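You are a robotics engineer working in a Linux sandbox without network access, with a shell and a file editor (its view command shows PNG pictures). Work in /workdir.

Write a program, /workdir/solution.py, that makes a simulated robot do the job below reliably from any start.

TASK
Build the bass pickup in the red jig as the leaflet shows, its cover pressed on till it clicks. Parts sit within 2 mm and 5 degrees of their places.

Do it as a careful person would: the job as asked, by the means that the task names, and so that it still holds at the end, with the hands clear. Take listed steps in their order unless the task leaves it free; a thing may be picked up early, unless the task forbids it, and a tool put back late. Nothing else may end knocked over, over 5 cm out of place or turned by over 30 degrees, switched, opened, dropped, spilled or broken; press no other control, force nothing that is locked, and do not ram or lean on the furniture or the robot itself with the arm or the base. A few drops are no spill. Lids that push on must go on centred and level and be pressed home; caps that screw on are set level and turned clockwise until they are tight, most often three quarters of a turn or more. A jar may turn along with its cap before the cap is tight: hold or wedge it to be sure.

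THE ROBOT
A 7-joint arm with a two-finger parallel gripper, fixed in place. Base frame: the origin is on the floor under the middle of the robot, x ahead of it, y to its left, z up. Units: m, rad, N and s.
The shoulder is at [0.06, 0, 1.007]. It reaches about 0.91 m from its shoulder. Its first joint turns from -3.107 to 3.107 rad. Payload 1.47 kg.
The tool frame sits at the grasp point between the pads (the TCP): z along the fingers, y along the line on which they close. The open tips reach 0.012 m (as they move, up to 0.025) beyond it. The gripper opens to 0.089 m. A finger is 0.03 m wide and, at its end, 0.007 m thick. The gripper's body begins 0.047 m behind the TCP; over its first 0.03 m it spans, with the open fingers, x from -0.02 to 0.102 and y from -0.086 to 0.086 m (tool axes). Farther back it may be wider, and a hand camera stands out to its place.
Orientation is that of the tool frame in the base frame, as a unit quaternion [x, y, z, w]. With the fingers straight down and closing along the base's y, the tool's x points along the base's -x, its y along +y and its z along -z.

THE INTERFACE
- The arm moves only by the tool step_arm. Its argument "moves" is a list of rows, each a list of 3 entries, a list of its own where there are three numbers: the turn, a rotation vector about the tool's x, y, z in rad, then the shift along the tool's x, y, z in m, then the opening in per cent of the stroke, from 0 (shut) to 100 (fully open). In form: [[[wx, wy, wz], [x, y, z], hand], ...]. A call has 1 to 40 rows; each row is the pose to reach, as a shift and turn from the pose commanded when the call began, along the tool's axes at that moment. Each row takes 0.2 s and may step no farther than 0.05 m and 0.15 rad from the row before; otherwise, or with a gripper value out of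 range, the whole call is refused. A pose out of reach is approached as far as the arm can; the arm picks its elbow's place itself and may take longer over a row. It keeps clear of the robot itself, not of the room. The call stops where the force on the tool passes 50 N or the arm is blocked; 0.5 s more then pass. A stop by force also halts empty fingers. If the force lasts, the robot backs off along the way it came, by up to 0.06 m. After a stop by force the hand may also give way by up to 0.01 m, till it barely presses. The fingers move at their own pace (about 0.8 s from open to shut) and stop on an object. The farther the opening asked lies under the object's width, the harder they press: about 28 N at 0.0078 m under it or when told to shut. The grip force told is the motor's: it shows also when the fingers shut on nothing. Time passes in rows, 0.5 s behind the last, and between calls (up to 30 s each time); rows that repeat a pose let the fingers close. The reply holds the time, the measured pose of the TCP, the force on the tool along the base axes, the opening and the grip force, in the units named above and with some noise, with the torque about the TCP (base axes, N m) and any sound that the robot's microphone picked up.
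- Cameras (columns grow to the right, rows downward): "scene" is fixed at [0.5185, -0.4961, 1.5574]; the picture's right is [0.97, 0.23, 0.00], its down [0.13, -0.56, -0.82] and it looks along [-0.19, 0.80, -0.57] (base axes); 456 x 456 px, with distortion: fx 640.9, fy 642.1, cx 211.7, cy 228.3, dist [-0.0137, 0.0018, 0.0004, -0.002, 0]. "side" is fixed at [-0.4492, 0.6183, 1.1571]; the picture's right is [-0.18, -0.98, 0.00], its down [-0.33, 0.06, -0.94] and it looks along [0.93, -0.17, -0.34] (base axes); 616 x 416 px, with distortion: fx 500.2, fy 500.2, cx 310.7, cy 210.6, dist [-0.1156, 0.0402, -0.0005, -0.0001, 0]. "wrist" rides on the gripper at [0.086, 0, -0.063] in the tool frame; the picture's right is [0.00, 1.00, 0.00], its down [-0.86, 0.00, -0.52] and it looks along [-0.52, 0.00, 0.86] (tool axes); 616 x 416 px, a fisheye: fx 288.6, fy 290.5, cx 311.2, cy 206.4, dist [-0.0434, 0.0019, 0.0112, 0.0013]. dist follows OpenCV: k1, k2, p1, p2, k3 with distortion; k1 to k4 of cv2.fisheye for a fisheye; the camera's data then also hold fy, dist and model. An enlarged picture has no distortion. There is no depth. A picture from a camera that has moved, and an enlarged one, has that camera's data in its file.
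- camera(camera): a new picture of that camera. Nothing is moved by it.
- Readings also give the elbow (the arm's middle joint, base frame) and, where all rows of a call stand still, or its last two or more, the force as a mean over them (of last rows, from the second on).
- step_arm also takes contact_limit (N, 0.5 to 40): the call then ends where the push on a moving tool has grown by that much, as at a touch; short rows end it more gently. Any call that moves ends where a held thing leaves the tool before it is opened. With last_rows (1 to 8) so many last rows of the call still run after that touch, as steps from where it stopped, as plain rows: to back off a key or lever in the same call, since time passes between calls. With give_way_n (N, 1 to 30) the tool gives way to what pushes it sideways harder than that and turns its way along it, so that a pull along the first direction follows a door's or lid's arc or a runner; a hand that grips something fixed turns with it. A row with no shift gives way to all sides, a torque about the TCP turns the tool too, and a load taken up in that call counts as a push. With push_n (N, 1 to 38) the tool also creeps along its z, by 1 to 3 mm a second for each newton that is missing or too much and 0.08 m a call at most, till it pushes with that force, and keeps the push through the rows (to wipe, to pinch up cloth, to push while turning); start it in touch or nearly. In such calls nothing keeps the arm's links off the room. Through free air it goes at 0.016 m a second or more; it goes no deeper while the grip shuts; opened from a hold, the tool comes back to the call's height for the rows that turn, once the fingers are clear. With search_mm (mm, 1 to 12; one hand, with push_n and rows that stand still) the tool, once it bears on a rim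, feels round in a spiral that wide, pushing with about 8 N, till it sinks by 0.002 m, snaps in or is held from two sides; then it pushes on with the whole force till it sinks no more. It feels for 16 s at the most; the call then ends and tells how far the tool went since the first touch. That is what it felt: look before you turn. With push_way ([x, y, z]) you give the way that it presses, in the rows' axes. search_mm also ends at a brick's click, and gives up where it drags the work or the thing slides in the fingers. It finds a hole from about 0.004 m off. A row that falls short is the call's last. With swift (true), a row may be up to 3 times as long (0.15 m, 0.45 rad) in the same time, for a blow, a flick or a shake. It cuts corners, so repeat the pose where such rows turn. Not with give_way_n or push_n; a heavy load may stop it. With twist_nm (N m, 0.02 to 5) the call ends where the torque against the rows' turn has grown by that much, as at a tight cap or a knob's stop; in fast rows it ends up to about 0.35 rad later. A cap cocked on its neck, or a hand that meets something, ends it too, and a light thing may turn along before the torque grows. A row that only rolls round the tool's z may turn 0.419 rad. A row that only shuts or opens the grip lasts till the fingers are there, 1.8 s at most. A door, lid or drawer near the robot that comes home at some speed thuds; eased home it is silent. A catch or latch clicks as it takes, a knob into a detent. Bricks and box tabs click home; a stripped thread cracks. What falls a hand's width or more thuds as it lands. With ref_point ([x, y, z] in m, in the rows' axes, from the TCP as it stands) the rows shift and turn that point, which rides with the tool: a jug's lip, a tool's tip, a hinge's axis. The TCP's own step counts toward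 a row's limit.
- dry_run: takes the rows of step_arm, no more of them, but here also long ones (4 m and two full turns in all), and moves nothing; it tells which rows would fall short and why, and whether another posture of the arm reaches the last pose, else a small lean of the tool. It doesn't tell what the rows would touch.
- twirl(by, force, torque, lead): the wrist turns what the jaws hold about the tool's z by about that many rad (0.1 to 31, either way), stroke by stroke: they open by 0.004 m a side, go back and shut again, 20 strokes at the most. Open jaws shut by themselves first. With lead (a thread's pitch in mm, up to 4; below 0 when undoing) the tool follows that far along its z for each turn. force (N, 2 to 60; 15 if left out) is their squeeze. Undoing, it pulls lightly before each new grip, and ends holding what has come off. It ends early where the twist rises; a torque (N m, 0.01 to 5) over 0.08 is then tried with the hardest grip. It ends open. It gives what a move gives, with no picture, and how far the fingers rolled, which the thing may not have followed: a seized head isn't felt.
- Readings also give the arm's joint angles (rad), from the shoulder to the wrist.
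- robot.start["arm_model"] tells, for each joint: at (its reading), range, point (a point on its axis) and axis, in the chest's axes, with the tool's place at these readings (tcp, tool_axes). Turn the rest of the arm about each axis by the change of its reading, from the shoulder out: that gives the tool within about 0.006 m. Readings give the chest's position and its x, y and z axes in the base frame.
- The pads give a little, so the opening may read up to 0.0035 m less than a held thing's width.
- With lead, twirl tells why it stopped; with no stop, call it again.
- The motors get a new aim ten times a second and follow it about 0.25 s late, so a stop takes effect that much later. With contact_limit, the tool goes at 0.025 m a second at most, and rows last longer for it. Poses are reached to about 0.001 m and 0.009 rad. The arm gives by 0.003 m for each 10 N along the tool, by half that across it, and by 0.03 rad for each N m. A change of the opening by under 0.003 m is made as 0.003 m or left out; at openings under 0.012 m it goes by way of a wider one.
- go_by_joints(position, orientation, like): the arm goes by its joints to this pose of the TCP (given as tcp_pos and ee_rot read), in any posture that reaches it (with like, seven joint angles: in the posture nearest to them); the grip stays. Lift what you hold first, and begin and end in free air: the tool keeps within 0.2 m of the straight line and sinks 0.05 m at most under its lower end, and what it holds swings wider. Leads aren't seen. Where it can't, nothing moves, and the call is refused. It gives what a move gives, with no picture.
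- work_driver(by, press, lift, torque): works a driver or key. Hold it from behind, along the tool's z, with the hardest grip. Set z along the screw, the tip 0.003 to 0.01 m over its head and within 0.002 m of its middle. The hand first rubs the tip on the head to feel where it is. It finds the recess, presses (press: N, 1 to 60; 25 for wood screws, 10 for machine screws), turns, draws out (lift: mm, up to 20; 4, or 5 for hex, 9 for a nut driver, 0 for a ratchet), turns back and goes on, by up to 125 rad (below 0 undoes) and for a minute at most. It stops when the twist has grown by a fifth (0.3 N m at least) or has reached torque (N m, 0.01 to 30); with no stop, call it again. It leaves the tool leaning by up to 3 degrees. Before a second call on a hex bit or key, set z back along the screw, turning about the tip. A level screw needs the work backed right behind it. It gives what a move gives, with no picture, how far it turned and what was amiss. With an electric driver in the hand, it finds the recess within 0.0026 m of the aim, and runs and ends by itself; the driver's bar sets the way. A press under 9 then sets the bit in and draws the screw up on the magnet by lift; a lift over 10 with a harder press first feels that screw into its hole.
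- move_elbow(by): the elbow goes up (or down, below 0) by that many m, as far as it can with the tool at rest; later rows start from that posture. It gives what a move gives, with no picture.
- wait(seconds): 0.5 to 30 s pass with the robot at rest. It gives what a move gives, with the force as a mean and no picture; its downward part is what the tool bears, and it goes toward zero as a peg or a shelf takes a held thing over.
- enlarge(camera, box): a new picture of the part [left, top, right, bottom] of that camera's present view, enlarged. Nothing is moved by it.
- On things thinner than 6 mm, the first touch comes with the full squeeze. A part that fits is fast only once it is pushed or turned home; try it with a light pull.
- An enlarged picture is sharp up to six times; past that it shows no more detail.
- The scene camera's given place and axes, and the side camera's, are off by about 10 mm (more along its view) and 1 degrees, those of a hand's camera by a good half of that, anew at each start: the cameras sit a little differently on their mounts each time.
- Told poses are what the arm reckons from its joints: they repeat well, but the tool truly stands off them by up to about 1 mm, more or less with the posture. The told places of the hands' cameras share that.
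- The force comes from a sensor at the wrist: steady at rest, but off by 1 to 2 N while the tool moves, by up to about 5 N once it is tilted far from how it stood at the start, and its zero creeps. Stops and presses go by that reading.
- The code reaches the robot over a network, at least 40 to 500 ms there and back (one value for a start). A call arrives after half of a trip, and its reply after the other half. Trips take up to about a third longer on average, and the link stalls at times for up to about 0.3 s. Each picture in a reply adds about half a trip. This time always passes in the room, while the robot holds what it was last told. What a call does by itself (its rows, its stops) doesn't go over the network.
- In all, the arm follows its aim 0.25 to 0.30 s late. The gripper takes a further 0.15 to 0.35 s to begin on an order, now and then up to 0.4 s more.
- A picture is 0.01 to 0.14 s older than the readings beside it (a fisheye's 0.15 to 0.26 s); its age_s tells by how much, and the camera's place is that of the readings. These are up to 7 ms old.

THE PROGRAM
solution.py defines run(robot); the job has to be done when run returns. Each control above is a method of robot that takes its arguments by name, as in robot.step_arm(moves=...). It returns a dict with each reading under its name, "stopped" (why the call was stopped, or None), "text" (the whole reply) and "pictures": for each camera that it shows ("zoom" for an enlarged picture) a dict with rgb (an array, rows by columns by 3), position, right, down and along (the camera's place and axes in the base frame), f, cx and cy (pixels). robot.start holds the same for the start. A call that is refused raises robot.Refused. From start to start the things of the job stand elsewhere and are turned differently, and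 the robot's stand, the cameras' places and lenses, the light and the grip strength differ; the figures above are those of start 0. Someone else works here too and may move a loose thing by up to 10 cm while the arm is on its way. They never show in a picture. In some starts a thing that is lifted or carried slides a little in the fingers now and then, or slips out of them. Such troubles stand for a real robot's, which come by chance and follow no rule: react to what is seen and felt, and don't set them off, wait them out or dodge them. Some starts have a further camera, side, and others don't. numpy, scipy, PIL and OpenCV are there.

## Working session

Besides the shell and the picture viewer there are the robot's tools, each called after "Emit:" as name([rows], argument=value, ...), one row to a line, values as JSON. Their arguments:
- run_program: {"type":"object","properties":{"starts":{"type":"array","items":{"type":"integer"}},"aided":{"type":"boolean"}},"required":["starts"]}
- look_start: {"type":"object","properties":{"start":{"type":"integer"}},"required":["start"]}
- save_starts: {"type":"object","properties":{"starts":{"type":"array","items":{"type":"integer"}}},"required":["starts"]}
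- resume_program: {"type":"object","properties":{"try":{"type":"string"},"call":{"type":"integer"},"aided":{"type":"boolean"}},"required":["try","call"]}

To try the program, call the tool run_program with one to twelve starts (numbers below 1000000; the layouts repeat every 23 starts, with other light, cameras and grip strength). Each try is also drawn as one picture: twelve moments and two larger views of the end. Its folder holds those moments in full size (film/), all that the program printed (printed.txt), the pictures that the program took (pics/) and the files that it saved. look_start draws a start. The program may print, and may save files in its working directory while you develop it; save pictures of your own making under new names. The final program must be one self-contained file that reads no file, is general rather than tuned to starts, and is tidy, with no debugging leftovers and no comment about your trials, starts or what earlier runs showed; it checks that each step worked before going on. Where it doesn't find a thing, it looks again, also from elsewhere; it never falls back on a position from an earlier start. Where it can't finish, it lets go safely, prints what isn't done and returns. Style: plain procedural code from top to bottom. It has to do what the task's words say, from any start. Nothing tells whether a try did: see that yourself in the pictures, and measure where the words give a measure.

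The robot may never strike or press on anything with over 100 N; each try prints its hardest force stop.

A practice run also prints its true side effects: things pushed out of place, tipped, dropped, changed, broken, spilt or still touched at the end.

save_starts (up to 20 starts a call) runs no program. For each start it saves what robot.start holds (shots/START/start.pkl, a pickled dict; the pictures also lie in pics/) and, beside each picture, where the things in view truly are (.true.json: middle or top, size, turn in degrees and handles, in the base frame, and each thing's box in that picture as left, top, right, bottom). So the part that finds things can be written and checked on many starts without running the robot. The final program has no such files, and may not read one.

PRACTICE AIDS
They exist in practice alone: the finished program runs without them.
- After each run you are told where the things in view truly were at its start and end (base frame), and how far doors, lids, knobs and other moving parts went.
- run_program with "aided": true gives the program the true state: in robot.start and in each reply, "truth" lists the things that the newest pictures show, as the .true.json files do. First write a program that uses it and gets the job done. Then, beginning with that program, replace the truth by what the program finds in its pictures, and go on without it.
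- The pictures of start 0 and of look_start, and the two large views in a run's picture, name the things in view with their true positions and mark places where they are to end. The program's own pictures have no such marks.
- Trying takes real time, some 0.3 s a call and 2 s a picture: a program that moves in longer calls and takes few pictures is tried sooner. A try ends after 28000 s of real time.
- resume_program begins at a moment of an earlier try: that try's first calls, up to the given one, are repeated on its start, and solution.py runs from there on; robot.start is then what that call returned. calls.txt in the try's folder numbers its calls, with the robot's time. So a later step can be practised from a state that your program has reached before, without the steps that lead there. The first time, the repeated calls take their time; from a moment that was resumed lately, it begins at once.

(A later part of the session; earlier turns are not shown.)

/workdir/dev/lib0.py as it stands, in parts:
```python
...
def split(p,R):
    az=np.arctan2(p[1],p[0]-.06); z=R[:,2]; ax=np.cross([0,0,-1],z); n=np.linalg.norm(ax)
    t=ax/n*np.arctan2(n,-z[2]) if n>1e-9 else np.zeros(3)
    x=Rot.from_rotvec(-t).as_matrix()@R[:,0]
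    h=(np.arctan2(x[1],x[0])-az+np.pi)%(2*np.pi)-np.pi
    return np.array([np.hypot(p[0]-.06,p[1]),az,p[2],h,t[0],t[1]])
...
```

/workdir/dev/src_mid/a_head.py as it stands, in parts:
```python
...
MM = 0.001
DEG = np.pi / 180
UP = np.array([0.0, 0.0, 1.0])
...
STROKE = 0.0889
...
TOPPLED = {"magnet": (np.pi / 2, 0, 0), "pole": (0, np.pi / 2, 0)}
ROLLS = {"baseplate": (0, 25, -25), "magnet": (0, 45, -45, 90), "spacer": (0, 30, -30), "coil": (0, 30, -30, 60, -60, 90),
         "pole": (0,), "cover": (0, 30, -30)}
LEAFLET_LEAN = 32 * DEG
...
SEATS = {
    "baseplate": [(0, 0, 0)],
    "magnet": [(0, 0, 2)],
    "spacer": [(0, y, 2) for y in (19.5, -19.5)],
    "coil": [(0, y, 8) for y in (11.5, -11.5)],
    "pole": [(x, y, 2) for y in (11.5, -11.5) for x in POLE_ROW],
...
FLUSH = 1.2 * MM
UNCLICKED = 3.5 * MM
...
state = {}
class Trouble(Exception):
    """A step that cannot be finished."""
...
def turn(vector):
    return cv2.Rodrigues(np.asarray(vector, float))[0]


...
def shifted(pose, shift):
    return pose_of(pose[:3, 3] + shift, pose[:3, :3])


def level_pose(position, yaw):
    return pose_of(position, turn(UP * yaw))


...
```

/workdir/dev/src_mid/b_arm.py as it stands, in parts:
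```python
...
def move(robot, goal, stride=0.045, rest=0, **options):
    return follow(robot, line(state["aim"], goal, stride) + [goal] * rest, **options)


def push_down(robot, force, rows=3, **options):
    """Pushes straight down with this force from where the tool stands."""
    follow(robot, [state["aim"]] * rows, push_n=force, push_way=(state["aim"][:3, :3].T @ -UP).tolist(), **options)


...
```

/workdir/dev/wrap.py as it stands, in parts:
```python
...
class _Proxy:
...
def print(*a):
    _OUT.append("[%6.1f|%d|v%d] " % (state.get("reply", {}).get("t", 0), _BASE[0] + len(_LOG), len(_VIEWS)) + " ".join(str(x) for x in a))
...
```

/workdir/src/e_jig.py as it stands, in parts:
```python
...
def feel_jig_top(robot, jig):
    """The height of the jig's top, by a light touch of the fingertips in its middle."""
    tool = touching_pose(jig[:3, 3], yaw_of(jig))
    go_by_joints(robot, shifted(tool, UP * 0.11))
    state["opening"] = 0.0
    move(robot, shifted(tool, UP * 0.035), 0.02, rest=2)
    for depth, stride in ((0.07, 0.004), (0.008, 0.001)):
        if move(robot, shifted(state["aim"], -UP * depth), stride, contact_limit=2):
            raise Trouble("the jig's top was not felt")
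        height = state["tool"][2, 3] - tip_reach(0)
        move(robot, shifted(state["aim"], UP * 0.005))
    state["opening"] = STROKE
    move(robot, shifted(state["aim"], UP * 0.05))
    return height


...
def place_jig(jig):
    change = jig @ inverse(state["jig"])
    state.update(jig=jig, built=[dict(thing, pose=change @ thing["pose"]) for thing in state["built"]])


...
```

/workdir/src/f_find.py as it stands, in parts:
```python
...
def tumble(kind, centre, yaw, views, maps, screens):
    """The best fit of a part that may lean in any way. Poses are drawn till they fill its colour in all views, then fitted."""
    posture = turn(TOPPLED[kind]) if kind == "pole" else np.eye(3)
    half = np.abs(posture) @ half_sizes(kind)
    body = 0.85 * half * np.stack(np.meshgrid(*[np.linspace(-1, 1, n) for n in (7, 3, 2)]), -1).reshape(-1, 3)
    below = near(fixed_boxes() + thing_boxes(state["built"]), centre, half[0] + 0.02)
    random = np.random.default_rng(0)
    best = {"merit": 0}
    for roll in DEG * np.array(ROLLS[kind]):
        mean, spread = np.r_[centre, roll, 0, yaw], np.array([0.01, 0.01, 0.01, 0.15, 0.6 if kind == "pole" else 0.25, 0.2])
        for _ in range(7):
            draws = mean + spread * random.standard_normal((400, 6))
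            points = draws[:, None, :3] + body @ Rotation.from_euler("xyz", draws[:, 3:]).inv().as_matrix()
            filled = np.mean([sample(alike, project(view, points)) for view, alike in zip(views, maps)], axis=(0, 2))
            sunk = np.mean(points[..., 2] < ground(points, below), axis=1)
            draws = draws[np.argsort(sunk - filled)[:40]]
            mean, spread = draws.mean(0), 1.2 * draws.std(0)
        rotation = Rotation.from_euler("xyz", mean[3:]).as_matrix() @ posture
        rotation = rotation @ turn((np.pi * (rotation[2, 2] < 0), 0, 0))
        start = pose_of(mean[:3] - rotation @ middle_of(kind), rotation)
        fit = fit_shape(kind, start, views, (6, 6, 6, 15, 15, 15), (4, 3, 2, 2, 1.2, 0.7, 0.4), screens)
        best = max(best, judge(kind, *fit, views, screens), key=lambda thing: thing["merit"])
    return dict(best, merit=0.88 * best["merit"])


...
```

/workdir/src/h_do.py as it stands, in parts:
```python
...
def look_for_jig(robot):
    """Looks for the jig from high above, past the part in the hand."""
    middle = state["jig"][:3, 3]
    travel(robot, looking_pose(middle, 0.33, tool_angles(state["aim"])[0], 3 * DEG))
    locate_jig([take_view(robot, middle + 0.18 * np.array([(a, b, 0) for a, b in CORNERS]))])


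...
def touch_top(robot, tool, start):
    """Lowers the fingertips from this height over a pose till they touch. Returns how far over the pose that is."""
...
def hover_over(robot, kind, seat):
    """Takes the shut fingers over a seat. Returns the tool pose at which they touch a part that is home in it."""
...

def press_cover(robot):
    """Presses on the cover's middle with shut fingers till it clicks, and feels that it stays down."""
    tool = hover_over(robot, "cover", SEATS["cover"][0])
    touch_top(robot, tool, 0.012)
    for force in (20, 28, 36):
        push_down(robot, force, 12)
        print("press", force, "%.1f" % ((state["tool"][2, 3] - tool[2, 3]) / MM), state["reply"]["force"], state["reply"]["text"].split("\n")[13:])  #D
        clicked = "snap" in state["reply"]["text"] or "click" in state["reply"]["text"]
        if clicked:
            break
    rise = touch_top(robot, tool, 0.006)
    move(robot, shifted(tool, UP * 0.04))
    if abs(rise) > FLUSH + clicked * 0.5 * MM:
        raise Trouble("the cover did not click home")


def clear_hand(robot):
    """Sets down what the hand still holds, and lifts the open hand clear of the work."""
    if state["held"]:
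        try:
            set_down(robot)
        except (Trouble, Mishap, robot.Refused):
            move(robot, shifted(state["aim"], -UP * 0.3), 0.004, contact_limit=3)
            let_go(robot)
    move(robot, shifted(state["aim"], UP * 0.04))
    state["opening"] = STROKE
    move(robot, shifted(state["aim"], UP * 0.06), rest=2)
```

View /tmp/s.png

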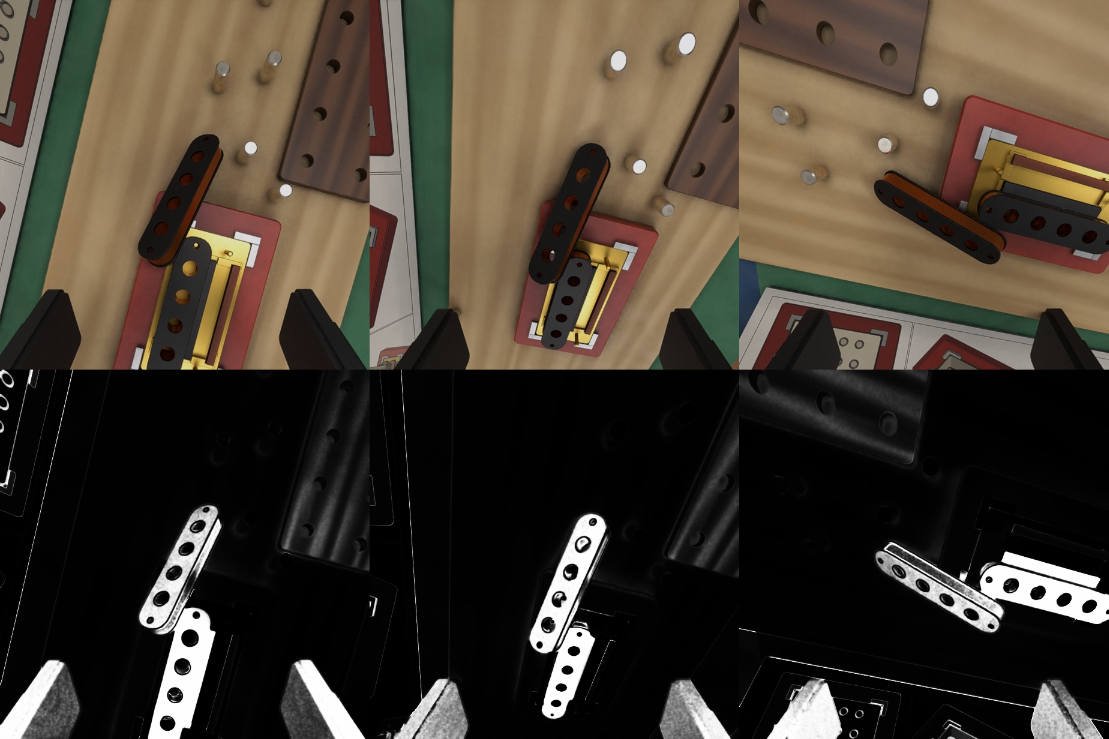

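```bash
cd /workdir; python3 - <<'EOF'
def sub(path, old, new, count=1):
    s=open(path).read()
    assert s.count(old)==count, (path, old, s.count(old))
    open(path,'w').write(s.replace(old,new))
F='src/f_find.py'
sub(F,'np.array([0.01, 0.01, 0.01, 0.15, 0.6','np.array([0.01, 0.01, 0.01, 0, 0.6')
sub(F,'''        rotation = rotation @ turn((np.pi * (rotation[2, 2] < 0), 0, 0))
''','')
sub('src/a_head.py','''ROLLS = {"baseplate": (0, 25, -25), "magnet": (0, 45, -45, 90), "spacer": (0, 30, -30), "coil": (0, 30, -30, 60, -60, 90),
         "pole": (0,), "cover": (0, 30, -30)}''','''MOST_ROLL = {"baseplate": 40, "magnet": 80, "spacer": 40, "coil": 80, "pole": 0, "cover": 40}''')
sub(F,'for roll in DEG * np.array(ROLLS[kind]):','for roll in DEG * np.arange(-MOST_ROLL[kind], MOST_ROLL[kind] + 1, 20):')
EOF
python3 dev/k8.py 021_start137 8 10 coil 72 27; python3 dev/k8.py 022_start131 8 10 coil 4 1; python3 dev/redet.py 021_start137 0 7 coil;  python3 dev/redet.py 022_start131 0 7 coil
```

```text
[71. 29. 13.] [ 0.22 -0.96  0.17] -> [71. 27. 17.] [ 0.34 -0.94 -0.  ] 0.39 [0.08 3.  ]
[72. 27. 13.] [ 0.26 -0.84  0.48] -> [72. 24. 16.] [ 0.35 -0.86  0.38] 0.31 [0.08 3.  ]
[72. 26. 14.] [ 0.35 -0.6   0.72] -> [72. 27. 13.] [ 0.35 -0.42  0.84] 0.35 [0.37 3.  ]
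[71. 27. 12.] [ 0.34 -0.32  0.88] -> [73. 27. 16.] [ 0.38 -0.26  0.89] 0.34 [0.49 3.  ]
[71. 26. 13.] [0.41 0.   0.91] -> [73. 27. 13.] [ 0.35 -0.19  0.92] 0.31 [0.51 3.  ]
[71. 27. 14.] [0.36 0.32 0.88] -> [73. 27. 13.] [0.34 0.5  0.8 ] 0.83 [0.86 3.  ]
[71. 27. 14.] [0.37 0.6  0.71] -> [73. 27. 13.] [0.34 0.5  0.8 ] 0.83 [0.86 3.  ]
[73. 27. 18.] [0.33 0.82 0.47] -> [74. 28. 23.] [0.36 0.84 0.39] 0.29 [0.17 3.  ]
[73. 30. 15.] [0.32 0.93 0.16] -> [74. 30. 16.] [0.33 0.85 0.41] 0.37 [0.06 3.  ]
[71. 29. 13.] [ 0.21 -0.96  0.17] -> [70. 27. 17.] [ 0.34 -0.94 -0.  ] 0.39 [0.07 3.  ]
[71. 27. 13.] [ 0.26 -0.84  0.48] -> [71. 25. 16.] [ 0.31 -0.87  0.39] 0.30 [0.09 3.  ]
[71. 27. 15.] [ 0.28 -0.62  0.73] -> [72. 27. 13.] [ 0.32 -0.47  0.82] 0.34 [0.34 3.  ]
[66. 28. 13.] [ 0.24 -0.33  0.91] -> [67. 28. 17.] [ 0.24 -0.33  0.91] 0.31 [0.34 3.  ]
[64. 29. 11.] [0.2  0.   0.98] -> [66. 28. 14.] [ 0.22 -0.09  0.97] 0.27 [0.24 3.  ]
[71. 26. 14.] [0.35 0.32 0.88] -> [73. 27. 13.] [0.34 0.5  0.8 ] 0.83 [0.86 3.  ]
[70. 27. 13.] [0.3  0.61 0.73] -> [73. 27. 13.] [0.34 0.5  0.8 ] 0.83 [0.86 3.  ]
[72. 27. 17.] [0.21 0.85 0.49] -> [74. 28. 23.] [0.33 0.86 0.39] 0.31 [0.17 3.  ]
[70. 30. 14.] [0.19 0.97 0.17] -> [74. 30. 16.] [0.34 0.85 0.4 ] 0.37 [0.05 3.  ]
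=> [73. 27. 13.] [0.34 0.5  0.8 ] 0.74
[ 5.  4. 20.] [ 0.03 -0.98  0.17] -> [ 4.  1. 22.] [-0.01 -0.86  0.51] 0.85 [0.78 3.  ]
[ 4.  5. 21.] [ 0.02 -0.87  0.5 ] -> [ 4.  2. 18.] [ 0.06 -0.84  0.55] 0.57 [0.73 3.  ]
[ 4.  4. 23.] [ 0.04 -0.64  0.77] -> [ 5.  2. 20.] [ 0.06 -0.39  0.92] 0.47 [0.25 3.  ]
[ 4.  0. 18.] [-0.02 -0.34  0.94] -> [ 4.  2. 20.] [-0.02 -0.29  0.96] 0.43 [0.26 3.  ]
[ 4.  1. 18.] [-0.02  0.    1.  ] -> [ 4.  3. 18.] [ 0.01 -0.36  0.93] 0.51 [0.29 3.  ]
[ 3.  3. 25.] [-0.09  0.34  0.94] -> [ 4.  3. 24.] [-0.07  0.56  0.82] 0.35 [0.19 3.  ]
[ 5.  5. 20.] [-0.01  0.64  0.77] -> [ 3.  4. 21.] [0.  0.8 0.6] 0.45 [0.1 3. ]
[ 4.  2. 22.] [0.   0.87 0.5 ] -> [ 4.  2. 22.] [-0.03  0.88  0.48] 0.37 [0.09 3.  ]
[ 4.  3. 22.] [0.03 0.98 0.17] -> [ 3.  4. 27.] [-0.11  0.98  0.19] 0.48 [0.36 3.  ]
=> [ 4.  1. 22.] [-0.01 -0.86  0.51] 0.71
settle_on [-345.  140.   17.] merit 0.26 [-346.  143.   17.] [-0.    0.01  1.  ] [0.95 0.89]
settle_on [-304.   97.   27.] merit 0.28 [-303.   96.   27.] [ 0.01 -0.    1.  ] [0.97 1.  ]
settle_on [-318.  107.    2.] merit 0.27 [-316.  107.    2.] [-0.01 -0.    1.  ] [0.97 1.  ]
tumble [71. 28.  8.] merit 0.72 [73. 26. 13.] [0.33 0.51 0.79] [0.75 3.71]
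tumble [107.  21.   2.] merit 0.72 [73. 26. 13.] [0.33 0.51 0.79] [0.76 3.93]
=> [73. 26. 13.] [0.33 0.51 0.79] 0.72
9 s
settle_on [269.  71.  -6.] merit 0.91 [267.  70.  -8.] [-0.06  0.2   0.98] [0.98 2.39]
settle_on [-360.  156.  -14.] merit 0.32 [-360.  156.  -10.] [0.03 0.35 0.94] [0.87 0.79]
settle_on [263.  48.  -6.] merit 0.66 [262.  52.  -7.] [-0.06  0.24  0.97] [0.76 2.61]
settle_on [ 285. -240.   17.] merit 0.31 [ 284. -240.   18.] [-0.05  0.    1.  ] [0.6 1. ]
settle_on [ 315. -240.   27.] merit 0.32 [ 315. -241.   27.] [ 0.06 -0.    1.  ] [0.65 1.  ]
tumble [ 6.  5. 17.] merit 0.66 [ 4.  1. 21.] [ 0.01 -0.77  0.64] [0.81 3.81]
=> [267.  70.  -8.] [-0.06  0.2   0.98] 0.91
=> [ 4.  1. 21.] [ 0.01 -0.77  0.64] 0.66
8 s
```

```bash
cd /workdir; python3 - <<'EOF'
def sub(path, old, new, count=1):
    s=open(path).read()
    assert s.count(old)==count, (path, old, s.count(old))
    open(path,'w').write(s.replace(old,new))
H='src/h_do.py'
s=open(H).read()
a=s.index('def press_cover'); b=s.index('def clear_hand')
s=s[:a]+'''def press_cover(robot):
    """Presses on the cover's middle with shut fingers till it clicks, and feels that it stays down."""
    for _ in range(3):
        tool = hover_over(robot, "cover", SEATS["cover"][0])
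        if -2 * FLUSH < touch_top(robot, tool, 0.012) < 2 * UNCLICKED:
            for force in (20, 28, 36):
                push_down(robot, force, 12)
                print("press", force, "%.1f" % ((state["tool"][2, 3] - tool[2, 3]) / MM), state["reply"]["force"], state["reply"]["text"].split("\\n")[13:])  #D
                clicked = "snap" in state["reply"]["text"] or "click" in state["reply"]["text"]
                if clicked:
                    break
            if abs(touch_top(robot, tool, 0.006)) < FLUSH + clicked * 0.5 * MM:
                return
        look_for_jig(robot)
    raise Trouble("the cover did not click home")


'''+s[b:]
open(H,'w').write(s)
sub(H,'''    move(robot, shifted(state["aim"], UP * 0.04))
    state["opening"] = STROKE''','''    move(robot, shifted(state["aim"], UP * 0.05))
    state["opening"] = STROKE''')
sub(H,'''    move(robot, shifted(state["aim"], UP * 0.06), rest=2)''','''    move(robot, shifted(state["aim"], UP * 0.08), rest=2)''')
EOF
cat > dev/drop.py <<'EOF'

# ---- practice only: lets held parts fall on the way and misplaces the jig in mind, to exercise the recovery
_RNG = np.random.default_rng()
_DROPS = {}
_RATE = {"baseplate": 0.15, "magnet": 0.25, "spacer": 0.2, "coil": 0.3, "pole": 0.15, "cover": 0.4}
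_plain_getattr = _Proxy.__getattr__
def _dropping(self, name):
    call = _plain_getattr(self, name)
    if name != "step_arm": return call
    def step(**kw):
        held = state.get("held")
        if held and len(kw) == 1 and len(kw["moves"]) >= 7 and kw["moves"][0][2] == 0 and _DROPS.get(held["kind"], 0) < (2 if held["kind"] == "pole" else 1) and _RNG.random() < _RATE[held["kind"]]:
            _DROPS[held["kind"]] = _DROPS.get(held["kind"], 0) + 1
            n = len(kw["moves"]); k = int(_RNG.integers(max(2, n - 7), n - 1))
            wide = min(100, 100 * (max(state["gap"], 0.006) + 0.008) / STROKE)
            rows = [[m[0], m[1], wide if i >= k else 0] for i, m in enumerate(kw["moves"][:k + 3])]
            print("INJECT drop", held["kind"], "row", k, "of", len(kw["moves"]))
            call(moves=rows)
            reply = dict(call(moves=[[[0, 0, 0], [0, 0, -0.04], wide]] * 2 + [[[0, 0, 0], [0, 0, -0.04], 0]] * 4))
            reply["stopped"] = "the held thing left the tool"
            return reply
        return call(**kw)
    return step
_Proxy.__getattr__ = _dropping
_lower_into = lower_into
def lower_into(robot, seat):
    if "jig" not in _DROPS and _RNG.random() < 0.05:
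        _DROPS["jig"] = 1
        d = _RNG.uniform(0.01, 0.07); a = _RNG.uniform(0, 6.28); y = _RNG.uniform(-15, 15)
        print("INJECT jig", round(d, 3), round(a, 1), round(y))
        place_jig(state["jig"] @ level_pose((d * np.cos(a), d * np.sin(a), 0), y * DEG))
    return _lower_into(robot, seat)
EOF
EXTRA=dev/drop.py bash dev/build.sh dev; rm -rf dev/src_mid; cp -r src dev/src_023
```

```text
1780 solution.py
```

Emit:
run_program(starts=[160,139,142,145,148,151,154,157])

```text
start 160: the program ran to its end; ended at 837 s after 369 calls; force stops 0; side effects: none; picture: runs/023_start160/film.png
truly, at the start (base frame, m): brass baseplate middle [0.238, 0.438, 0.756], turned -48.0 degrees; bar magnet middle [0.362, 0.447, 0.758], turned -45.0 degrees; wooden spacer middle [0.278, 0.348, 0.75], turned 38.0 degrees; wound coil middle [0.688, 0.027, 0.746], turned 70.0 degrees; wooden spacer middle [0.579, 0.364, 0.751], turned 166.0 degrees; wound coil middle [0.665, 0.247, 0.754], turned -45.0 degrees; steel pole piece middle [0.519, 0.431, 0.759], turned -91.0 degrees; steel pole piece middle [0.614, 0.218, 0.759], turned 87.0 degrees; steel pole piece middle [0.744, 0.134, 0.751], turned 48.0 degrees; steel pole piece middle [0.602, 0.185, 0.759], turned -179.0 degrees; steel pole piece middle [0.56, 0.228, 0.759], turned -157.0 degrees; steel pole piece middle [0.524, 0.221, 0.759], turned -140.0 degrees; steel pole piece middle [0.65, 0.158, 0.759], turned -45.0 degrees; steel pole piece middle [0.538, 0.018, 0.751], turned 151.0 degrees; white pickup cover middle [0.371, 0.539, 0.759], turned 140.0 degrees; red pickup jig middle [0.484, 0.315, 0.755], turned -45.0 degrees
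truly, at the end (base frame, m): brass baseplate middle [0.485, 0.315, 0.768], turned -45.0 degrees; bar magnet middle [0.486, 0.315, 0.765], turned -45.0 degrees; wooden spacer middle [0.499, 0.329, 0.765], turned -45.0 degrees; wound coil middle [0.493, 0.324, 0.775], turned 135.0 degrees; wooden spacer middle [0.472, 0.301, 0.765], turned 135.0 degrees; wound coil middle [0.477, 0.307, 0.775], turned -45.0 degrees; steel pole piece middle [0.484, 0.3, 0.773], turned -111.0 degrees; steel pole piece middle [0.473, 0.344, 0.773], turned 89.0 degrees; steel pole piece middle [0.487, 0.33, 0.773], turned 59.0 degrees; steel pole piece middle [0.5, 0.317, 0.773], turned -179.0 degrees; steel pole piece middle [0.457, 0.327, 0.773], turned -146.0 degrees; steel pole piece middle [0.47, 0.314, 0.773], turned -149.0 degrees; steel pole piece middle [0.498, 0.287, 0.773], turned 120.0 degrees; steel pole piece middle [0.514, 0.304, 0.773], turned 168.0 degrees; white pickup cover middle [0.485, 0.315, 0.773], turned 135.0 degrees; red pickup jig middle [0.485, 0.315, 0.755], turned -45.0 degrees
[ 833.9|367|v104] The pickup is built and its cover is pressed home.

start 139: the program ran to its end; ended at 1218 s after 532 calls; force stops 0; side effects: none; picture: runs/023_start139/film.png
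truly, at the start (base frame, m): brass baseplate middle [0.122, 0.614, 0.763], turned 103.0 degrees; bar magnet middle [0.185, 0.694, 0.758], turned -45.0 degrees; wooden spacer middle [0.091, 0.724, 0.743], turned -136.0 degrees; wound coil middle [0.517, 0.376, 0.752], turned 126.0 degrees; wooden spacer middle [0.207, 0.716, 0.758], turned -45.0 degrees; wound coil middle [0.525, 0.454, 0.754], turned 139.0 degrees; steel pole piece middle [0.404, 0.5, 0.759], turned 44.0 degrees; steel pole piece middle [0.438, 0.475, 0.759], turned -98.0 degrees; steel pole piece middle [0.499, 0.309, 0.751], turned 174.0 degrees; steel pole piece middle [0.486, 0.337, 0.751], turned 86.0 degrees; steel pole piece middle [0.424, 0.584, 0.759], turned -22.0 degrees; steel pole piece middle [0.308, 0.433, 0.759], turned 89.0 degrees; steel pole piece middle [0.47, 0.448, 0.759], turned -104.0 degrees; steel pole piece middle [0.333, 0.273, 0.751], turned -159.0 degrees; white pickup cover middle [0.242, 0.751, 0.759], turned -45.0 degrees; red pickup jig middle [0.308, 0.562, 0.755], turned -45.0 degrees
truly, at the end (base frame, m): brass baseplate middle [0.308, 0.564, 0.768], turned 135.0 degrees; bar magnet middle [0.308, 0.564, 0.765], turned -45.0 degrees; wooden spacer middle [0.294, 0.55, 0.765], turned 135.0 degrees; wound coil middle [0.3, 0.556, 0.775], turned 135.0 degrees; wooden spacer middle [0.322, 0.578, 0.765], turned -45.0 degrees; wound coil middle [0.316, 0.572, 0.775], turned 135.0 degrees; steel pole piece middle [0.32, 0.535, 0.773], turned -123.0 degrees; steel pole piece middle [0.28, 0.575, 0.773], turned -120.0 degrees; steel pole piece middle [0.307, 0.549, 0.773], turned 119.0 degrees; steel pole piece middle [0.337, 0.552, 0.773], turned 65.0 degrees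; steel pole piece middle [0.31, 0.578, 0.773], turned -62.0 degrees; steel pole piece middle [0.323, 0.565, 0.773], turned 60.0 degrees; steel pole piece middle [0.293, 0.562, 0.773], turned -130.0 degrees; steel pole piece middle [0.296, 0.592, 0.773], turned 179.0 degrees; white pickup cover middle [0.308, 0.564, 0.773], turned -45.0 degrees; red pickup jig middle [0.308, 0.563, 0.755], turned -45.0 degrees
[1214.9|530|v167] The pickup is built and its cover is pressed home.

start 142: the program ran to its end; ended at 1043 s after 490 calls; force stops 0; side effects: none; picture: runs/023_start142/film.png
truly, at the start (base frame, m): brass baseplate middle [0.124, 0.633, 0.763], turned -45.0 degrees; bar magnet middle [0.185, 0.694, 0.758], turned -45.0 degrees; wooden spacer middle [0.039, 0.667, 0.743], turned 65.0 degrees; wound coil middle [0.355, 0.259, 0.746], turned -22.0 degrees; wooden spacer middle [0.413, 0.598, 0.751], turned 139.0 degrees; wound coil middle [0.561, 0.468, 0.754], turned -40.0 degrees; steel pole piece middle [0.274, 0.411, 0.745], turned -44.0 degrees; steel pole piece middle [0.394, 0.443, 0.759], turned -157.0 degrees; steel pole piece middle [0.455, 0.276, 0.751], turned 29.0 degrees; steel pole piece middle [0.54, 0.392, 0.751], turned -4.0 degrees; steel pole piece middle [0.419, 0.498, 0.759], turned 173.0 degrees; steel pole piece middle [0.442, 0.456, 0.759], turned -103.0 degrees; steel pole piece middle [0.557, 0.363, 0.751], turned -119.0 degrees; steel pole piece middle [0.531, 0.3, 0.751], turned 105.0 degrees; white pickup cover middle [0.242, 0.751, 0.759], turned -45.0 degrees; red pickup jig middle [0.308, 0.562, 0.755], turned -45.0 degrees
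truly, at the end (base frame, m): brass baseplate middle [0.308, 0.564, 0.768], turned -45.0 degrees; bar magnet middle [0.308, 0.564, 0.765], turned -45.0 degrees; wooden spacer middle [0.294, 0.55, 0.765], turned 135.0 degrees; wound coil middle [0.316, 0.572, 0.775], turned 135.0 degrees; wooden spacer middle [0.322, 0.578, 0.765], turned 135.0 degrees; wound coil middle [0.3, 0.555, 0.775], turned -45.0 degrees; steel pole piece middle [0.321, 0.535, 0.773], turned -90.0 degrees; steel pole piece middle [0.296, 0.592, 0.773], turned 0.0 degrees; steel pole piece middle [0.28, 0.576, 0.773], turned 12.0 degrees; steel pole piece middle [0.337, 0.552, 0.773], turned -43.0 degrees; steel pole piece middle [0.323, 0.565, 0.773], turned 150.0 degrees; steel pole piece middle [0.293, 0.562, 0.773], turned -132.0 degrees; steel pole piece middle [0.31, 0.579, 0.773], turned -131.0 degrees; steel pole piece middle [0.307, 0.549, 0.773], turned 90.0 degrees; white pickup cover middle [0.308, 0.564, 0.773], turned -45.0 degrees; red pickup jig middle [0.308, 0.563, 0.755], turned -45.0 degrees
[1039.7|488|v153] The pickup is built and its cover is pressed home.

start 145: the program ran to its end; ended at 292 s after 125 calls; force stops 0; side effects: none; picture: runs/023_start145/film.png
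truly, at the start (base frame, m): brass baseplate middle [0.389, 0.349, 0.759], turned -174.0 degrees; bar magnet middle [0.639, 0.222, 0.743], turned 90.0 degrees; wooden spacer middle [0.491, 0.31, 0.758], turned -90.0 degrees; wound coil middle [0.537, -0.045, 0.754], turned -90.0 degrees; wooden spacer middle [0.604, 0.34, 0.751], turned 177.0 degrees; wound coil middle [0.595, -0.045, 0.754], turned -90.0 degrees; steel pole piece middle [0.606, 0.063, 0.759], turned -149.0 degrees; steel pole piece middle [0.387, 0.05, 0.745], turned -91.0 degrees; steel pole piece middle [0.473, -0.194, 0.751], turned -2.0 degrees; steel pole piece middle [0.492, -0.106, 0.759], turned 74.0 degrees; steel pole piece middle [0.463, 0.008, 0.759], turned -90.0 degrees; steel pole piece middle [0.401, 0.018, 0.759], turned 44.0 degrees; steel pole piece middle [0.571, -0.155, 0.751], turned 91.0 degrees; steel pole piece middle [0.564, -0.184, 0.751], turned -35.0 degrees; white pickup cover middle [0.566, 0.393, 0.757], turned 175.0 degrees; red pickup jig middle [0.515, 0.13, 0.755], turned -90.0 degrees
truly, at the end (base frame, m): brass baseplate middle [0.515, 0.129, 0.768], turned 90.0 degrees; bar magnet middle [0.509, 0.016, 0.754], turned 94.0 degrees; wooden spacer middle [0.491, 0.31, 0.758], turned -90.0 degrees; wound coil middle [0.537, -0.045, 0.754], turned -90.0 degrees; wooden spacer middle [0.604, 0.34, 0.751], turned 178.0 degrees; wound coil middle [0.595, -0.045, 0.754], turned -90.0 degrees; steel pole piece middle [0.606, 0.063, 0.759], turned -149.0 degrees; steel pole piece middle [0.387, 0.05, 0.745], turned -91.0 degrees; steel pole piece middle [0.473, -0.194, 0.751], turned -2.0 degrees; steel pole piece middle [0.492, -0.106, 0.759], turned 74.0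 degrees; steel pole piece middle [0.463, 0.008, 0.759], turned -90.0 degrees; steel pole piece middle [0.401, 0.018, 0.759], turned 44.0 degrees; steel pole piece middle [0.571, -0.155, 0.751], turned 91.0 degrees; steel pole piece middle [0.564, -0.184, 0.751], turned -35.0 degrees; white pickup cover middle [0.566, 0.393, 0.757], turned 175.0 degrees; red pickup jig middle [0.515, 0.13, 0.755], turned -90.0 degrees
[ 255.7|120|v42] Stopped, as there is no free spot for the magnet. Not done: magnet, spacer, coil, pole, cover, pressing the cover on.

start 148: the program ran to its end; ended at 878 s after 401 calls; force stops 0; side effects: none; picture: runs/023_start148/film.png
truly, at the start (base frame, m): brass baseplate middle [0.017, 0.608, 0.76], turned -150.0 degrees; bar magnet middle [0.115, 0.694, 0.758], turned -45.0 degrees; wooden spacer middle [0.208, 0.447, 0.751], turned 154.0 degrees; wound coil middle [0.376, 0.454, 0.754], turned -45.0 degrees; wooden spacer middle [0.066, 0.748, 0.751], turned -155.0 degrees; wound coil middle [0.417, 0.495, 0.754], turned -45.0 degrees; steel pole piece middle [0.314, 0.665, 0.748], turned -121.0 degrees; steel pole piece middle [0.408, 0.545, 0.759], turned 58.0 degrees; steel pole piece middle [0.397, 0.328, 0.751], turned 147.0 degrees; steel pole piece middle [0.493, 0.355, 0.751], turned 138.0 degrees; steel pole piece middle [0.272, 0.458, 0.759], turned 64.0 degrees; steel pole piece middle [0.385, 0.573, 0.759], turned 163.0 degrees; steel pole piece middle [0.443, 0.412, 0.759], turned 163.0 degrees; steel pole piece middle [0.311, 0.269, 0.751], turned -33.0 degrees; white pickup cover middle [0.171, 0.751, 0.759], turned -45.0 degrees; short valve middle [0.69, 0.253, 0.786], turned -45.0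 degrees
truly, at the end (base frame, m): brass baseplate middle [0.238, 0.563, 0.768], turned 135.0 degrees; bar magnet middle [0.238, 0.563, 0.765], turned -45.0 degrees; wooden spacer middle [0.252, 0.577, 0.765], turned 135.0 degrees; wound coil middle [0.246, 0.571, 0.775], turned -45.0 degrees; wooden spacer middle [0.224, 0.549, 0.765], turned 135.0 degrees; wound coil middle [0.23, 0.555, 0.775], turned -45.0 degrees; steel pole piece middle [0.25, 0.535, 0.773], turned -12.0 degrees; steel pole piece middle [0.226, 0.591, 0.773], turned 37.0 degrees; steel pole piece middle [0.223, 0.561, 0.773], turned 128.0 degrees; steel pole piece middle [0.236, 0.548, 0.773], turned 119.0 degrees; steel pole piece middle [0.239, 0.578, 0.773], turned 30.0 degrees; steel pole piece middle [0.266, 0.551, 0.773], turned 150.0 degrees; steel pole piece middle [0.253, 0.564, 0.773], turned 130.0 degrees; steel pole piece middle [0.209, 0.575, 0.773], turned -60.0 degrees; white pickup cover middle [0.238, 0.563, 0.773], turned -45.0 degrees; red pickup jig middle [0.237, 0.563, 0.755], turned -45.0 degrees
[ 875.4|399|v119] The pickup is built and its cover is pressed home.

start 151: the program ran to its end; ended at 1119 s after 524 calls; force stops 0; side effects: none; picture: runs/023_start151/film.png
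truly, at the start (base frame, m): brass baseplate middle [0.103, 0.538, 0.763], turned -34.0 degrees; bar magnet middle [0.115, 0.656, 0.751], turned -138.0 degrees; wooden spacer middle [0.176, 0.589, 0.758], turned -44.0 degrees; wound coil middle [0.358, 0.16, 0.746], turned -33.0 degrees; wooden spacer middle [0.207, 0.646, 0.758], turned -45.0 degrees; wound coil middle [0.489, 0.378, 0.754], turned -5.0 degrees; steel pole piece middle [0.489, 0.491, 0.745], turned -46.0 degrees; steel pole piece middle [0.307, 0.322, 0.751], turned 98.0 degrees; steel pole piece middle [0.529, 0.272, 0.751], turned -26.0 degrees; steel pole piece middle [0.447, 0.147, 0.751], turned -27.0 degrees; steel pole piece middle [0.412, 0.457, 0.759], turned 1.0 degrees; steel pole piece middle [0.293, 0.379, 0.759], turned -114.0 degrees; steel pole piece middle [0.485, 0.264, 0.751], turned -6.0 degrees; steel pole piece middle [0.306, 0.231, 0.751], turned 94.0 degrees; white pickup cover middle [0.242, 0.68, 0.759], turned -45.0 degrees; red pickup jig middle [0.308, 0.491, 0.755], turned -45.0 degrees
truly, at the end (base frame, m): brass baseplate middle [0.308, 0.493, 0.768], turned -45.0 degrees; bar magnet middle [0.308, 0.493, 0.765], turned 135.0 degrees; wooden spacer middle [0.294, 0.479, 0.765], turned 135.0 degrees; wound coil middle [0.3, 0.485, 0.775], turned -45.0 degrees; wooden spacer middle [0.322, 0.507, 0.765], turned -45.0 degrees; wound coil middle [0.316, 0.501, 0.775], turned -45.0 degrees; steel pole piece middle [0.306, 0.478, 0.773], turned 1.0 degrees; steel pole piece middle [0.309, 0.508, 0.773], turned 179.0 degrees; steel pole piece middle [0.322, 0.494, 0.773], turned -29.0 degrees; steel pole piece middle [0.293, 0.491, 0.773], turned -31.0 degrees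; steel pole piece middle [0.279, 0.505, 0.773], turned -30.0 degrees; steel pole piece middle [0.32, 0.465, 0.773], turned 104.0 degrees; steel pole piece middle [0.336, 0.481, 0.773], turned -31.0 degrees; steel pole piece middle [0.296, 0.521, 0.773], turned 88.0 degrees; white pickup cover middle [0.308, 0.493, 0.773], turned -45.0 degrees; red pickup jig middle [0.308, 0.492, 0.755], turned -45.0 degrees
[1116.2|522|v160] The pickup is built and its cover is pressed home.

start 154: the program ran to its end; ended at 768 s after 362 calls; force stops 0; side effects: none; picture: runs/023_start154/film.png
truly, at the start (base frame, m): brass baseplate middle [-0.016, 0.683, 0.763], turned 108.0 degrees; bar magnet middle [0.079, 0.73, 0.758], turned -45.0 degrees; wooden spacer middle [0.057, 0.708, 0.758], turned -45.0 degrees; wound coil middle [0.341, 0.489, 0.754], turned -45.0 degrees; wooden spacer middle [0.101, 0.752, 0.758], turned -45.0 degrees; wound coil middle [0.439, 0.459, 0.752], turned 31.0 degrees; steel pole piece middle [0.317, 0.553, 0.759], turned -40.0 degrees; steel pole piece middle [0.276, 0.535, 0.759], turned 49.0 degrees; steel pole piece middle [0.312, 0.446, 0.759], turned -129.0 degrees; steel pole piece middle [0.428, 0.532, 0.759], turned -160.0 degrees; steel pole piece middle [0.371, 0.542, 0.759], turned -158.0 degrees; steel pole piece middle [0.344, 0.614, 0.759], turned 67.0 degrees; steel pole piece middle [0.41, 0.502, 0.759], turned -59.0 degrees; steel pole piece middle [0.371, 0.411, 0.759], turned -17.0 degrees; white pickup cover middle [0.136, 0.786, 0.759], turned -45.0 degrees
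truly, at the end (base frame, m): brass baseplate middle [0.202, 0.599, 0.768], turned 135.0 degrees; bar magnet middle [0.201, 0.599, 0.765], turned -45.0 degrees; wooden spacer middle [0.215, 0.613, 0.765], turned -45.0 degrees; wound coil middle [0.21, 0.607, 0.775], turned -45.0 degrees; wooden spacer middle [0.188, 0.585, 0.765], turned -45.0 degrees; wound coil middle [0.193, 0.591, 0.775], turned 135.0 degrees; steel pole piece middle [0.229, 0.587, 0.773], turned -91.0 degrees; steel pole piece middle [0.186, 0.598, 0.773], turned -30.0 degrees; steel pole piece middle [0.216, 0.6, 0.773], turned -148.0 degrees; steel pole piece middle [0.2, 0.584, 0.773], turned -179.0 degrees; steel pole piece middle [0.173, 0.611, 0.773], turned -179.0 degrees; steel pole piece middle [0.213, 0.571, 0.773], turned 20.0 degrees; steel pole piece middle [0.189, 0.627, 0.773], turned -92.0 degrees; steel pole piece middle [0.203, 0.614, 0.773], turned -50.0 degrees; white pickup cover middle [0.202, 0.599, 0.773], turned -45.0 degrees; red pickup jig middle [0.202, 0.598, 0.755], turned -45.0 degrees
[ 764.9|360|v108] The pickup is built and its cover is pressed home.

start 157: the program ran to its end; ended at 590 s after 315 calls; force stops 0; side effects: none; picture: runs/023_start157/film.png
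truly, at the start (base frame, m): brass baseplate middle [0.396, 0.401, 0.759], turned 83.0 degrees; bar magnet middle [0.522, 0.36, 0.758], turned -90.0 degrees; wooden spacer middle [0.491, 0.36, 0.758], turned -90.0 degrees; wound coil middle [0.523, -0.011, 0.754], turned 66.0 degrees; wooden spacer middle [0.463, 0.433, 0.751], turned -105.0 degrees; wound coil middle [0.388, -0.105, 0.746], turned 179.0 degrees; steel pole piece middle [0.448, 0.095, 0.759], turned 109.0 degrees; steel pole piece middle [0.418, 0.093, 0.759], turned -43.0 degrees; steel pole piece middle [0.31, -0.078, 0.751], turned -31.0 degrees; steel pole piece middle [0.578, -0.025, 0.759], turned 52.0 degrees; steel pole piece middle [0.586, 0.113, 0.759], turned -90.0 degrees; steel pole piece middle [0.625, 0.109, 0.759], turned -115.0 degrees; steel pole piece middle [0.617, -0.046, 0.759], turned 116.0 degrees; steel pole piece middle [0.572, -0.062, 0.759], turned 160.0 degrees; white pickup cover middle [0.603, 0.437, 0.758], turned 99.0 degrees; red pickup jig middle [0.515, 0.18, 0.755], turned -90.0 degrees
truly, at the end (base frame, m): brass baseplate middle [0.516, 0.181, 0.768], turned 91.0 degrees; bar magnet middle [0.516, 0.181, 0.765], turned -89.0 degrees; wooden spacer middle [0.536, 0.181, 0.765], turned -89.0 degrees; wound coil middle [0.504, 0.181, 0.775], turned 90.0 degrees; wooden spacer middle [0.496, 0.18, 0.765], turned -89.0 degrees; wound coil middle [0.527, 0.181, 0.775], turned -89.0 degrees; steel pole piece middle [0.527, 0.19, 0.773], turned 105.0 degrees; steel pole piece middle [0.528, 0.153, 0.773], turned -77.0 degrees; steel pole piece middle [0.504, 0.152, 0.773], turned 45.0 degrees; steel pole piece middle [0.527, 0.172, 0.773], turned 46.0 degrees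; steel pole piece middle [0.504, 0.171, 0.773], turned -119.0 degrees; steel pole piece middle [0.504, 0.209, 0.773], turned -137.0 degrees; steel pole piece middle [0.527, 0.209, 0.773], turned 109.0 degrees; steel pole piece middle [0.504, 0.19, 0.773], turned 138.0 degrees; white pickup cover middle [0.516, 0.181, 0.773], turned 91.0 degrees; red pickup jig middle [0.515, 0.18, 0.755], turned -89.0 degrees
[ 587.8|313|v91] The pickup is built and its cover is pressed home.
```

```bash
cd /workdir; cat runs/023_start145/dev.txt | grep -v "  pole \[" | cut -c1-190 | tail -60; grep -h "INJECT\|Looking again\|CRASH" runs/023_*/dev.txt | cut -c1-150 | sed 's/.*\] //' | sed 's/row.*//' | sort | uniq -c
```

```text
[  38.0|24|v7] === snapshot call 24 built 0
[  56.3|40|v15]   jig support 0.81 [-0.2 -0.3  0.2] 0.1
[  56.3|40|v15]    cover [-262.6   51.1   -2.9] up 0.98 merit 0.86
[  56.3|40|v15]    baseplate [-217.5 -124.9   -7.6] up 0.98 merit 0.83
[  56.3|40|v15]    coil [174.8  21.9  -5.5] up 1.00 merit 0.91
[  56.3|40|v15]    coil [174.7  79.9  -5.4] up 1.00 merit 0.88
[  56.3|40|v15]    magnet [-91.8 124.8 -16.8] up 0.94 merit 0.78
[  56.3|40|v15]    spacer [-179.9  -23.9   -2.1] up 1.00 merit 0.89
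[  56.3|40|v15]    spacer [-209.7   89.    -9.1] up 1.00 merit 0.82
[  84.8|46|v18] inspected baseplate [-217.5 -124.7   -7.5] up [ 0.12 -0.17  0.98] merit 0.80 off [ 0.2 -0.   0.1]
[  91.2|48|v19] pick baseplate [ 53.6 -13.    0.    0.    2.8   5.5] cost 1.4 floor 0.7 support 0.77 match 0.93 moved [-0.3 -0.   0. ] [-0.3  0.3 -0. ]
[  96.9|50|v19]   closed: short -0.2 gap 54.0 of 53.6 force [0.0, 0.0, 0.0] 27.8
[ 103.3|53|v20]   hold support 0.71 shift [ 0.2  0.2 -0. ] [-0.1  0.3 -0. ]
[ 103.3|53|v20]   jig support 0.85 [0.2 0.3 0.6] -0.0
[ 104.5|54|v20]   over [-0.2  0.5  5.5] lift 0.5
[ 106.4|55|v20]   down [0.8 0.4 3. ] [0.0, 0.0, -0.4] True
[ 113.5|56|v20]   search [-0.6 -0.5  0.2] [0.0, 0.3, 0.3] t 7.1 stopped in row 3: it sank and bears agai
[ 116.3|58|v21]   jig support 0.85 [ 0.2 -0.3  0.2] -0.0
[ 116.3|58|v21]   seated support 0.72 match 0.92 side 0.6 z 0.1..0.4
[ 127.7|62|v21]   touch 0.3
[ 128.5|63|v21] === snapshot call 63 built 1
[ 136.3|69|v24] inspected magnet [-92.  123.9 -17.4] up [ 0. -0.  1.] merit 0.89 off [-0.7 -0.3 -0.7]
[ 142.0|71|v25] pick magnet [71.9 14.7 32.   0.   4.3  4. ] cost 25.6 floor 1.3 support 0.79 match 0.99 moved [-0.3 -0.1 -0.1] [0. 0. 0.]
[ 147.4|73|v25]   closed: short -0.4 gap 72.2 of 71.9 force [0.1, 0.2, 0.0] 28.0
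[ 157.1|75|v26]   hold support 0.93 shift [-0.3  0.4  0.6] [0.2 1.9 0.1]
[ 166.1|77|v26] set down magnet [319.9  10.9 -17.7] up [ 0. -0.  1.] dz -0.4 [-0.3, 0.1, 0.9]
[ 176.3|84|v29] inspected magnet [319.6  10.9 -17.4] up [-0. -0.  1.] merit 0.94 off [0.  0.2 0.4]
[ 176.3|84|v29] --- again 84 built 1
[ 185.4|88|v30] pick magnet [12.3  0.   0.   0.   4.8  5.5] cost 0.2 floor 0.8 support 0.88 match 0.47 moved [-0.3  0.5 -0. ] [ 0.1 -0.  -0. ]
[ 190.5|90|v30]   closed: short 0.1 gap 12.9 of 12.3 force [0.1, 0.0, 0.2] 27.8
[ 190.5|90|v30] INJECT drop magnet row 8 of 14
[ 196.6|92|v30] travel stopped chest axes: [[1.0, 0.0, 0.0], [0.0, 1.0, 0.0], [0.0, 0.0, 1.0]]
[ 196.6|92|v30] Looking again, as the magnet is not in the fingers.
[ 196.6|92|v30] --- again 92 built 1
[ 216.1|110|v38]   jig support 0.85 [-0.2 -0.1 -0.1] 0.1
[ 216.1|110|v38]    cover [-263.1   51.3   -2.9] up 0.98 merit 0.94
[ 216.1|110|v38]    coil [174.8  22.1  -5.6] up 1.00 merit 0.91
[ 216.1|110|v38]    coil [174.6  80.2  -5.4] up 1.00 merit 0.88
[ 216.1|110|v38]    magnet [113.5  -5.7  -6.1] up -0.01 merit 0.86
[ 216.1|110|v38]    spacer [-180.   -23.9   -2.3] up 1.00 merit 0.90
[ 216.1|110|v38]    spacer [-209.6   89.    -8.7] up 1.00 merit 0.83
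[ 245.7|116|v41] inspected magnet [113.5  -5.8  -5.8] up [-0.    1.    0.01] merit 0.90 off [-0.2 -0.1  0.3]
[ 250.6|118|v42] pick magnet [  6.  -13.    0.    0.    4.8   5.5] cost 26.1 floor 7.4 support 0.92 match 0.99 moved [-0.3  0.2  0. ] [-0.  -0.   0.1]
[ 255.7|120|v42]   closed: short -0.2 gap 5.9 of 6.0 force [-0.1, 0.1, -0.2] 27.5
[ 255.7|120|v42] Stopped, as there is no free spot for the magnet. Not done: magnet, spacer, coil, pole, cover, pressing the cover on.
[ 291.7|124|v42] real 612 cpu 103 views 42
      3 INJECT drop coil 
      4 INJECT drop cover 
      2 INJECT drop magnet 
      9 INJECT drop pole 
      3 INJECT drop spacer 
      1 INJECT jig 0.011 2.2 14
      1 INJECT jig 0.016 1.5 -9
      1 INJECT jig 0.018 0.2 -8
      1 INJECT jig 0.037 1.0 -11
      1 INJECT jig 0.052 5.5 -6
      1 INJECT jig 0.054 6.1 7
      1 INJECT jig 0.069 0.5 -12
      4 Looking again, as the coil is not in the fingers.
      4 Looking again, as the cover is not in the fingers.
      5 Looking again, as the jig is no longer where it was.
      2 Looking again, as the magnet is not in the fingers.
      9 Looking again, as the pole is not in the fingers.
      2 Looking again, as the spacer is no longer where it was seen.
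      3 Looking again, as the spacer is not in the fingers.
```

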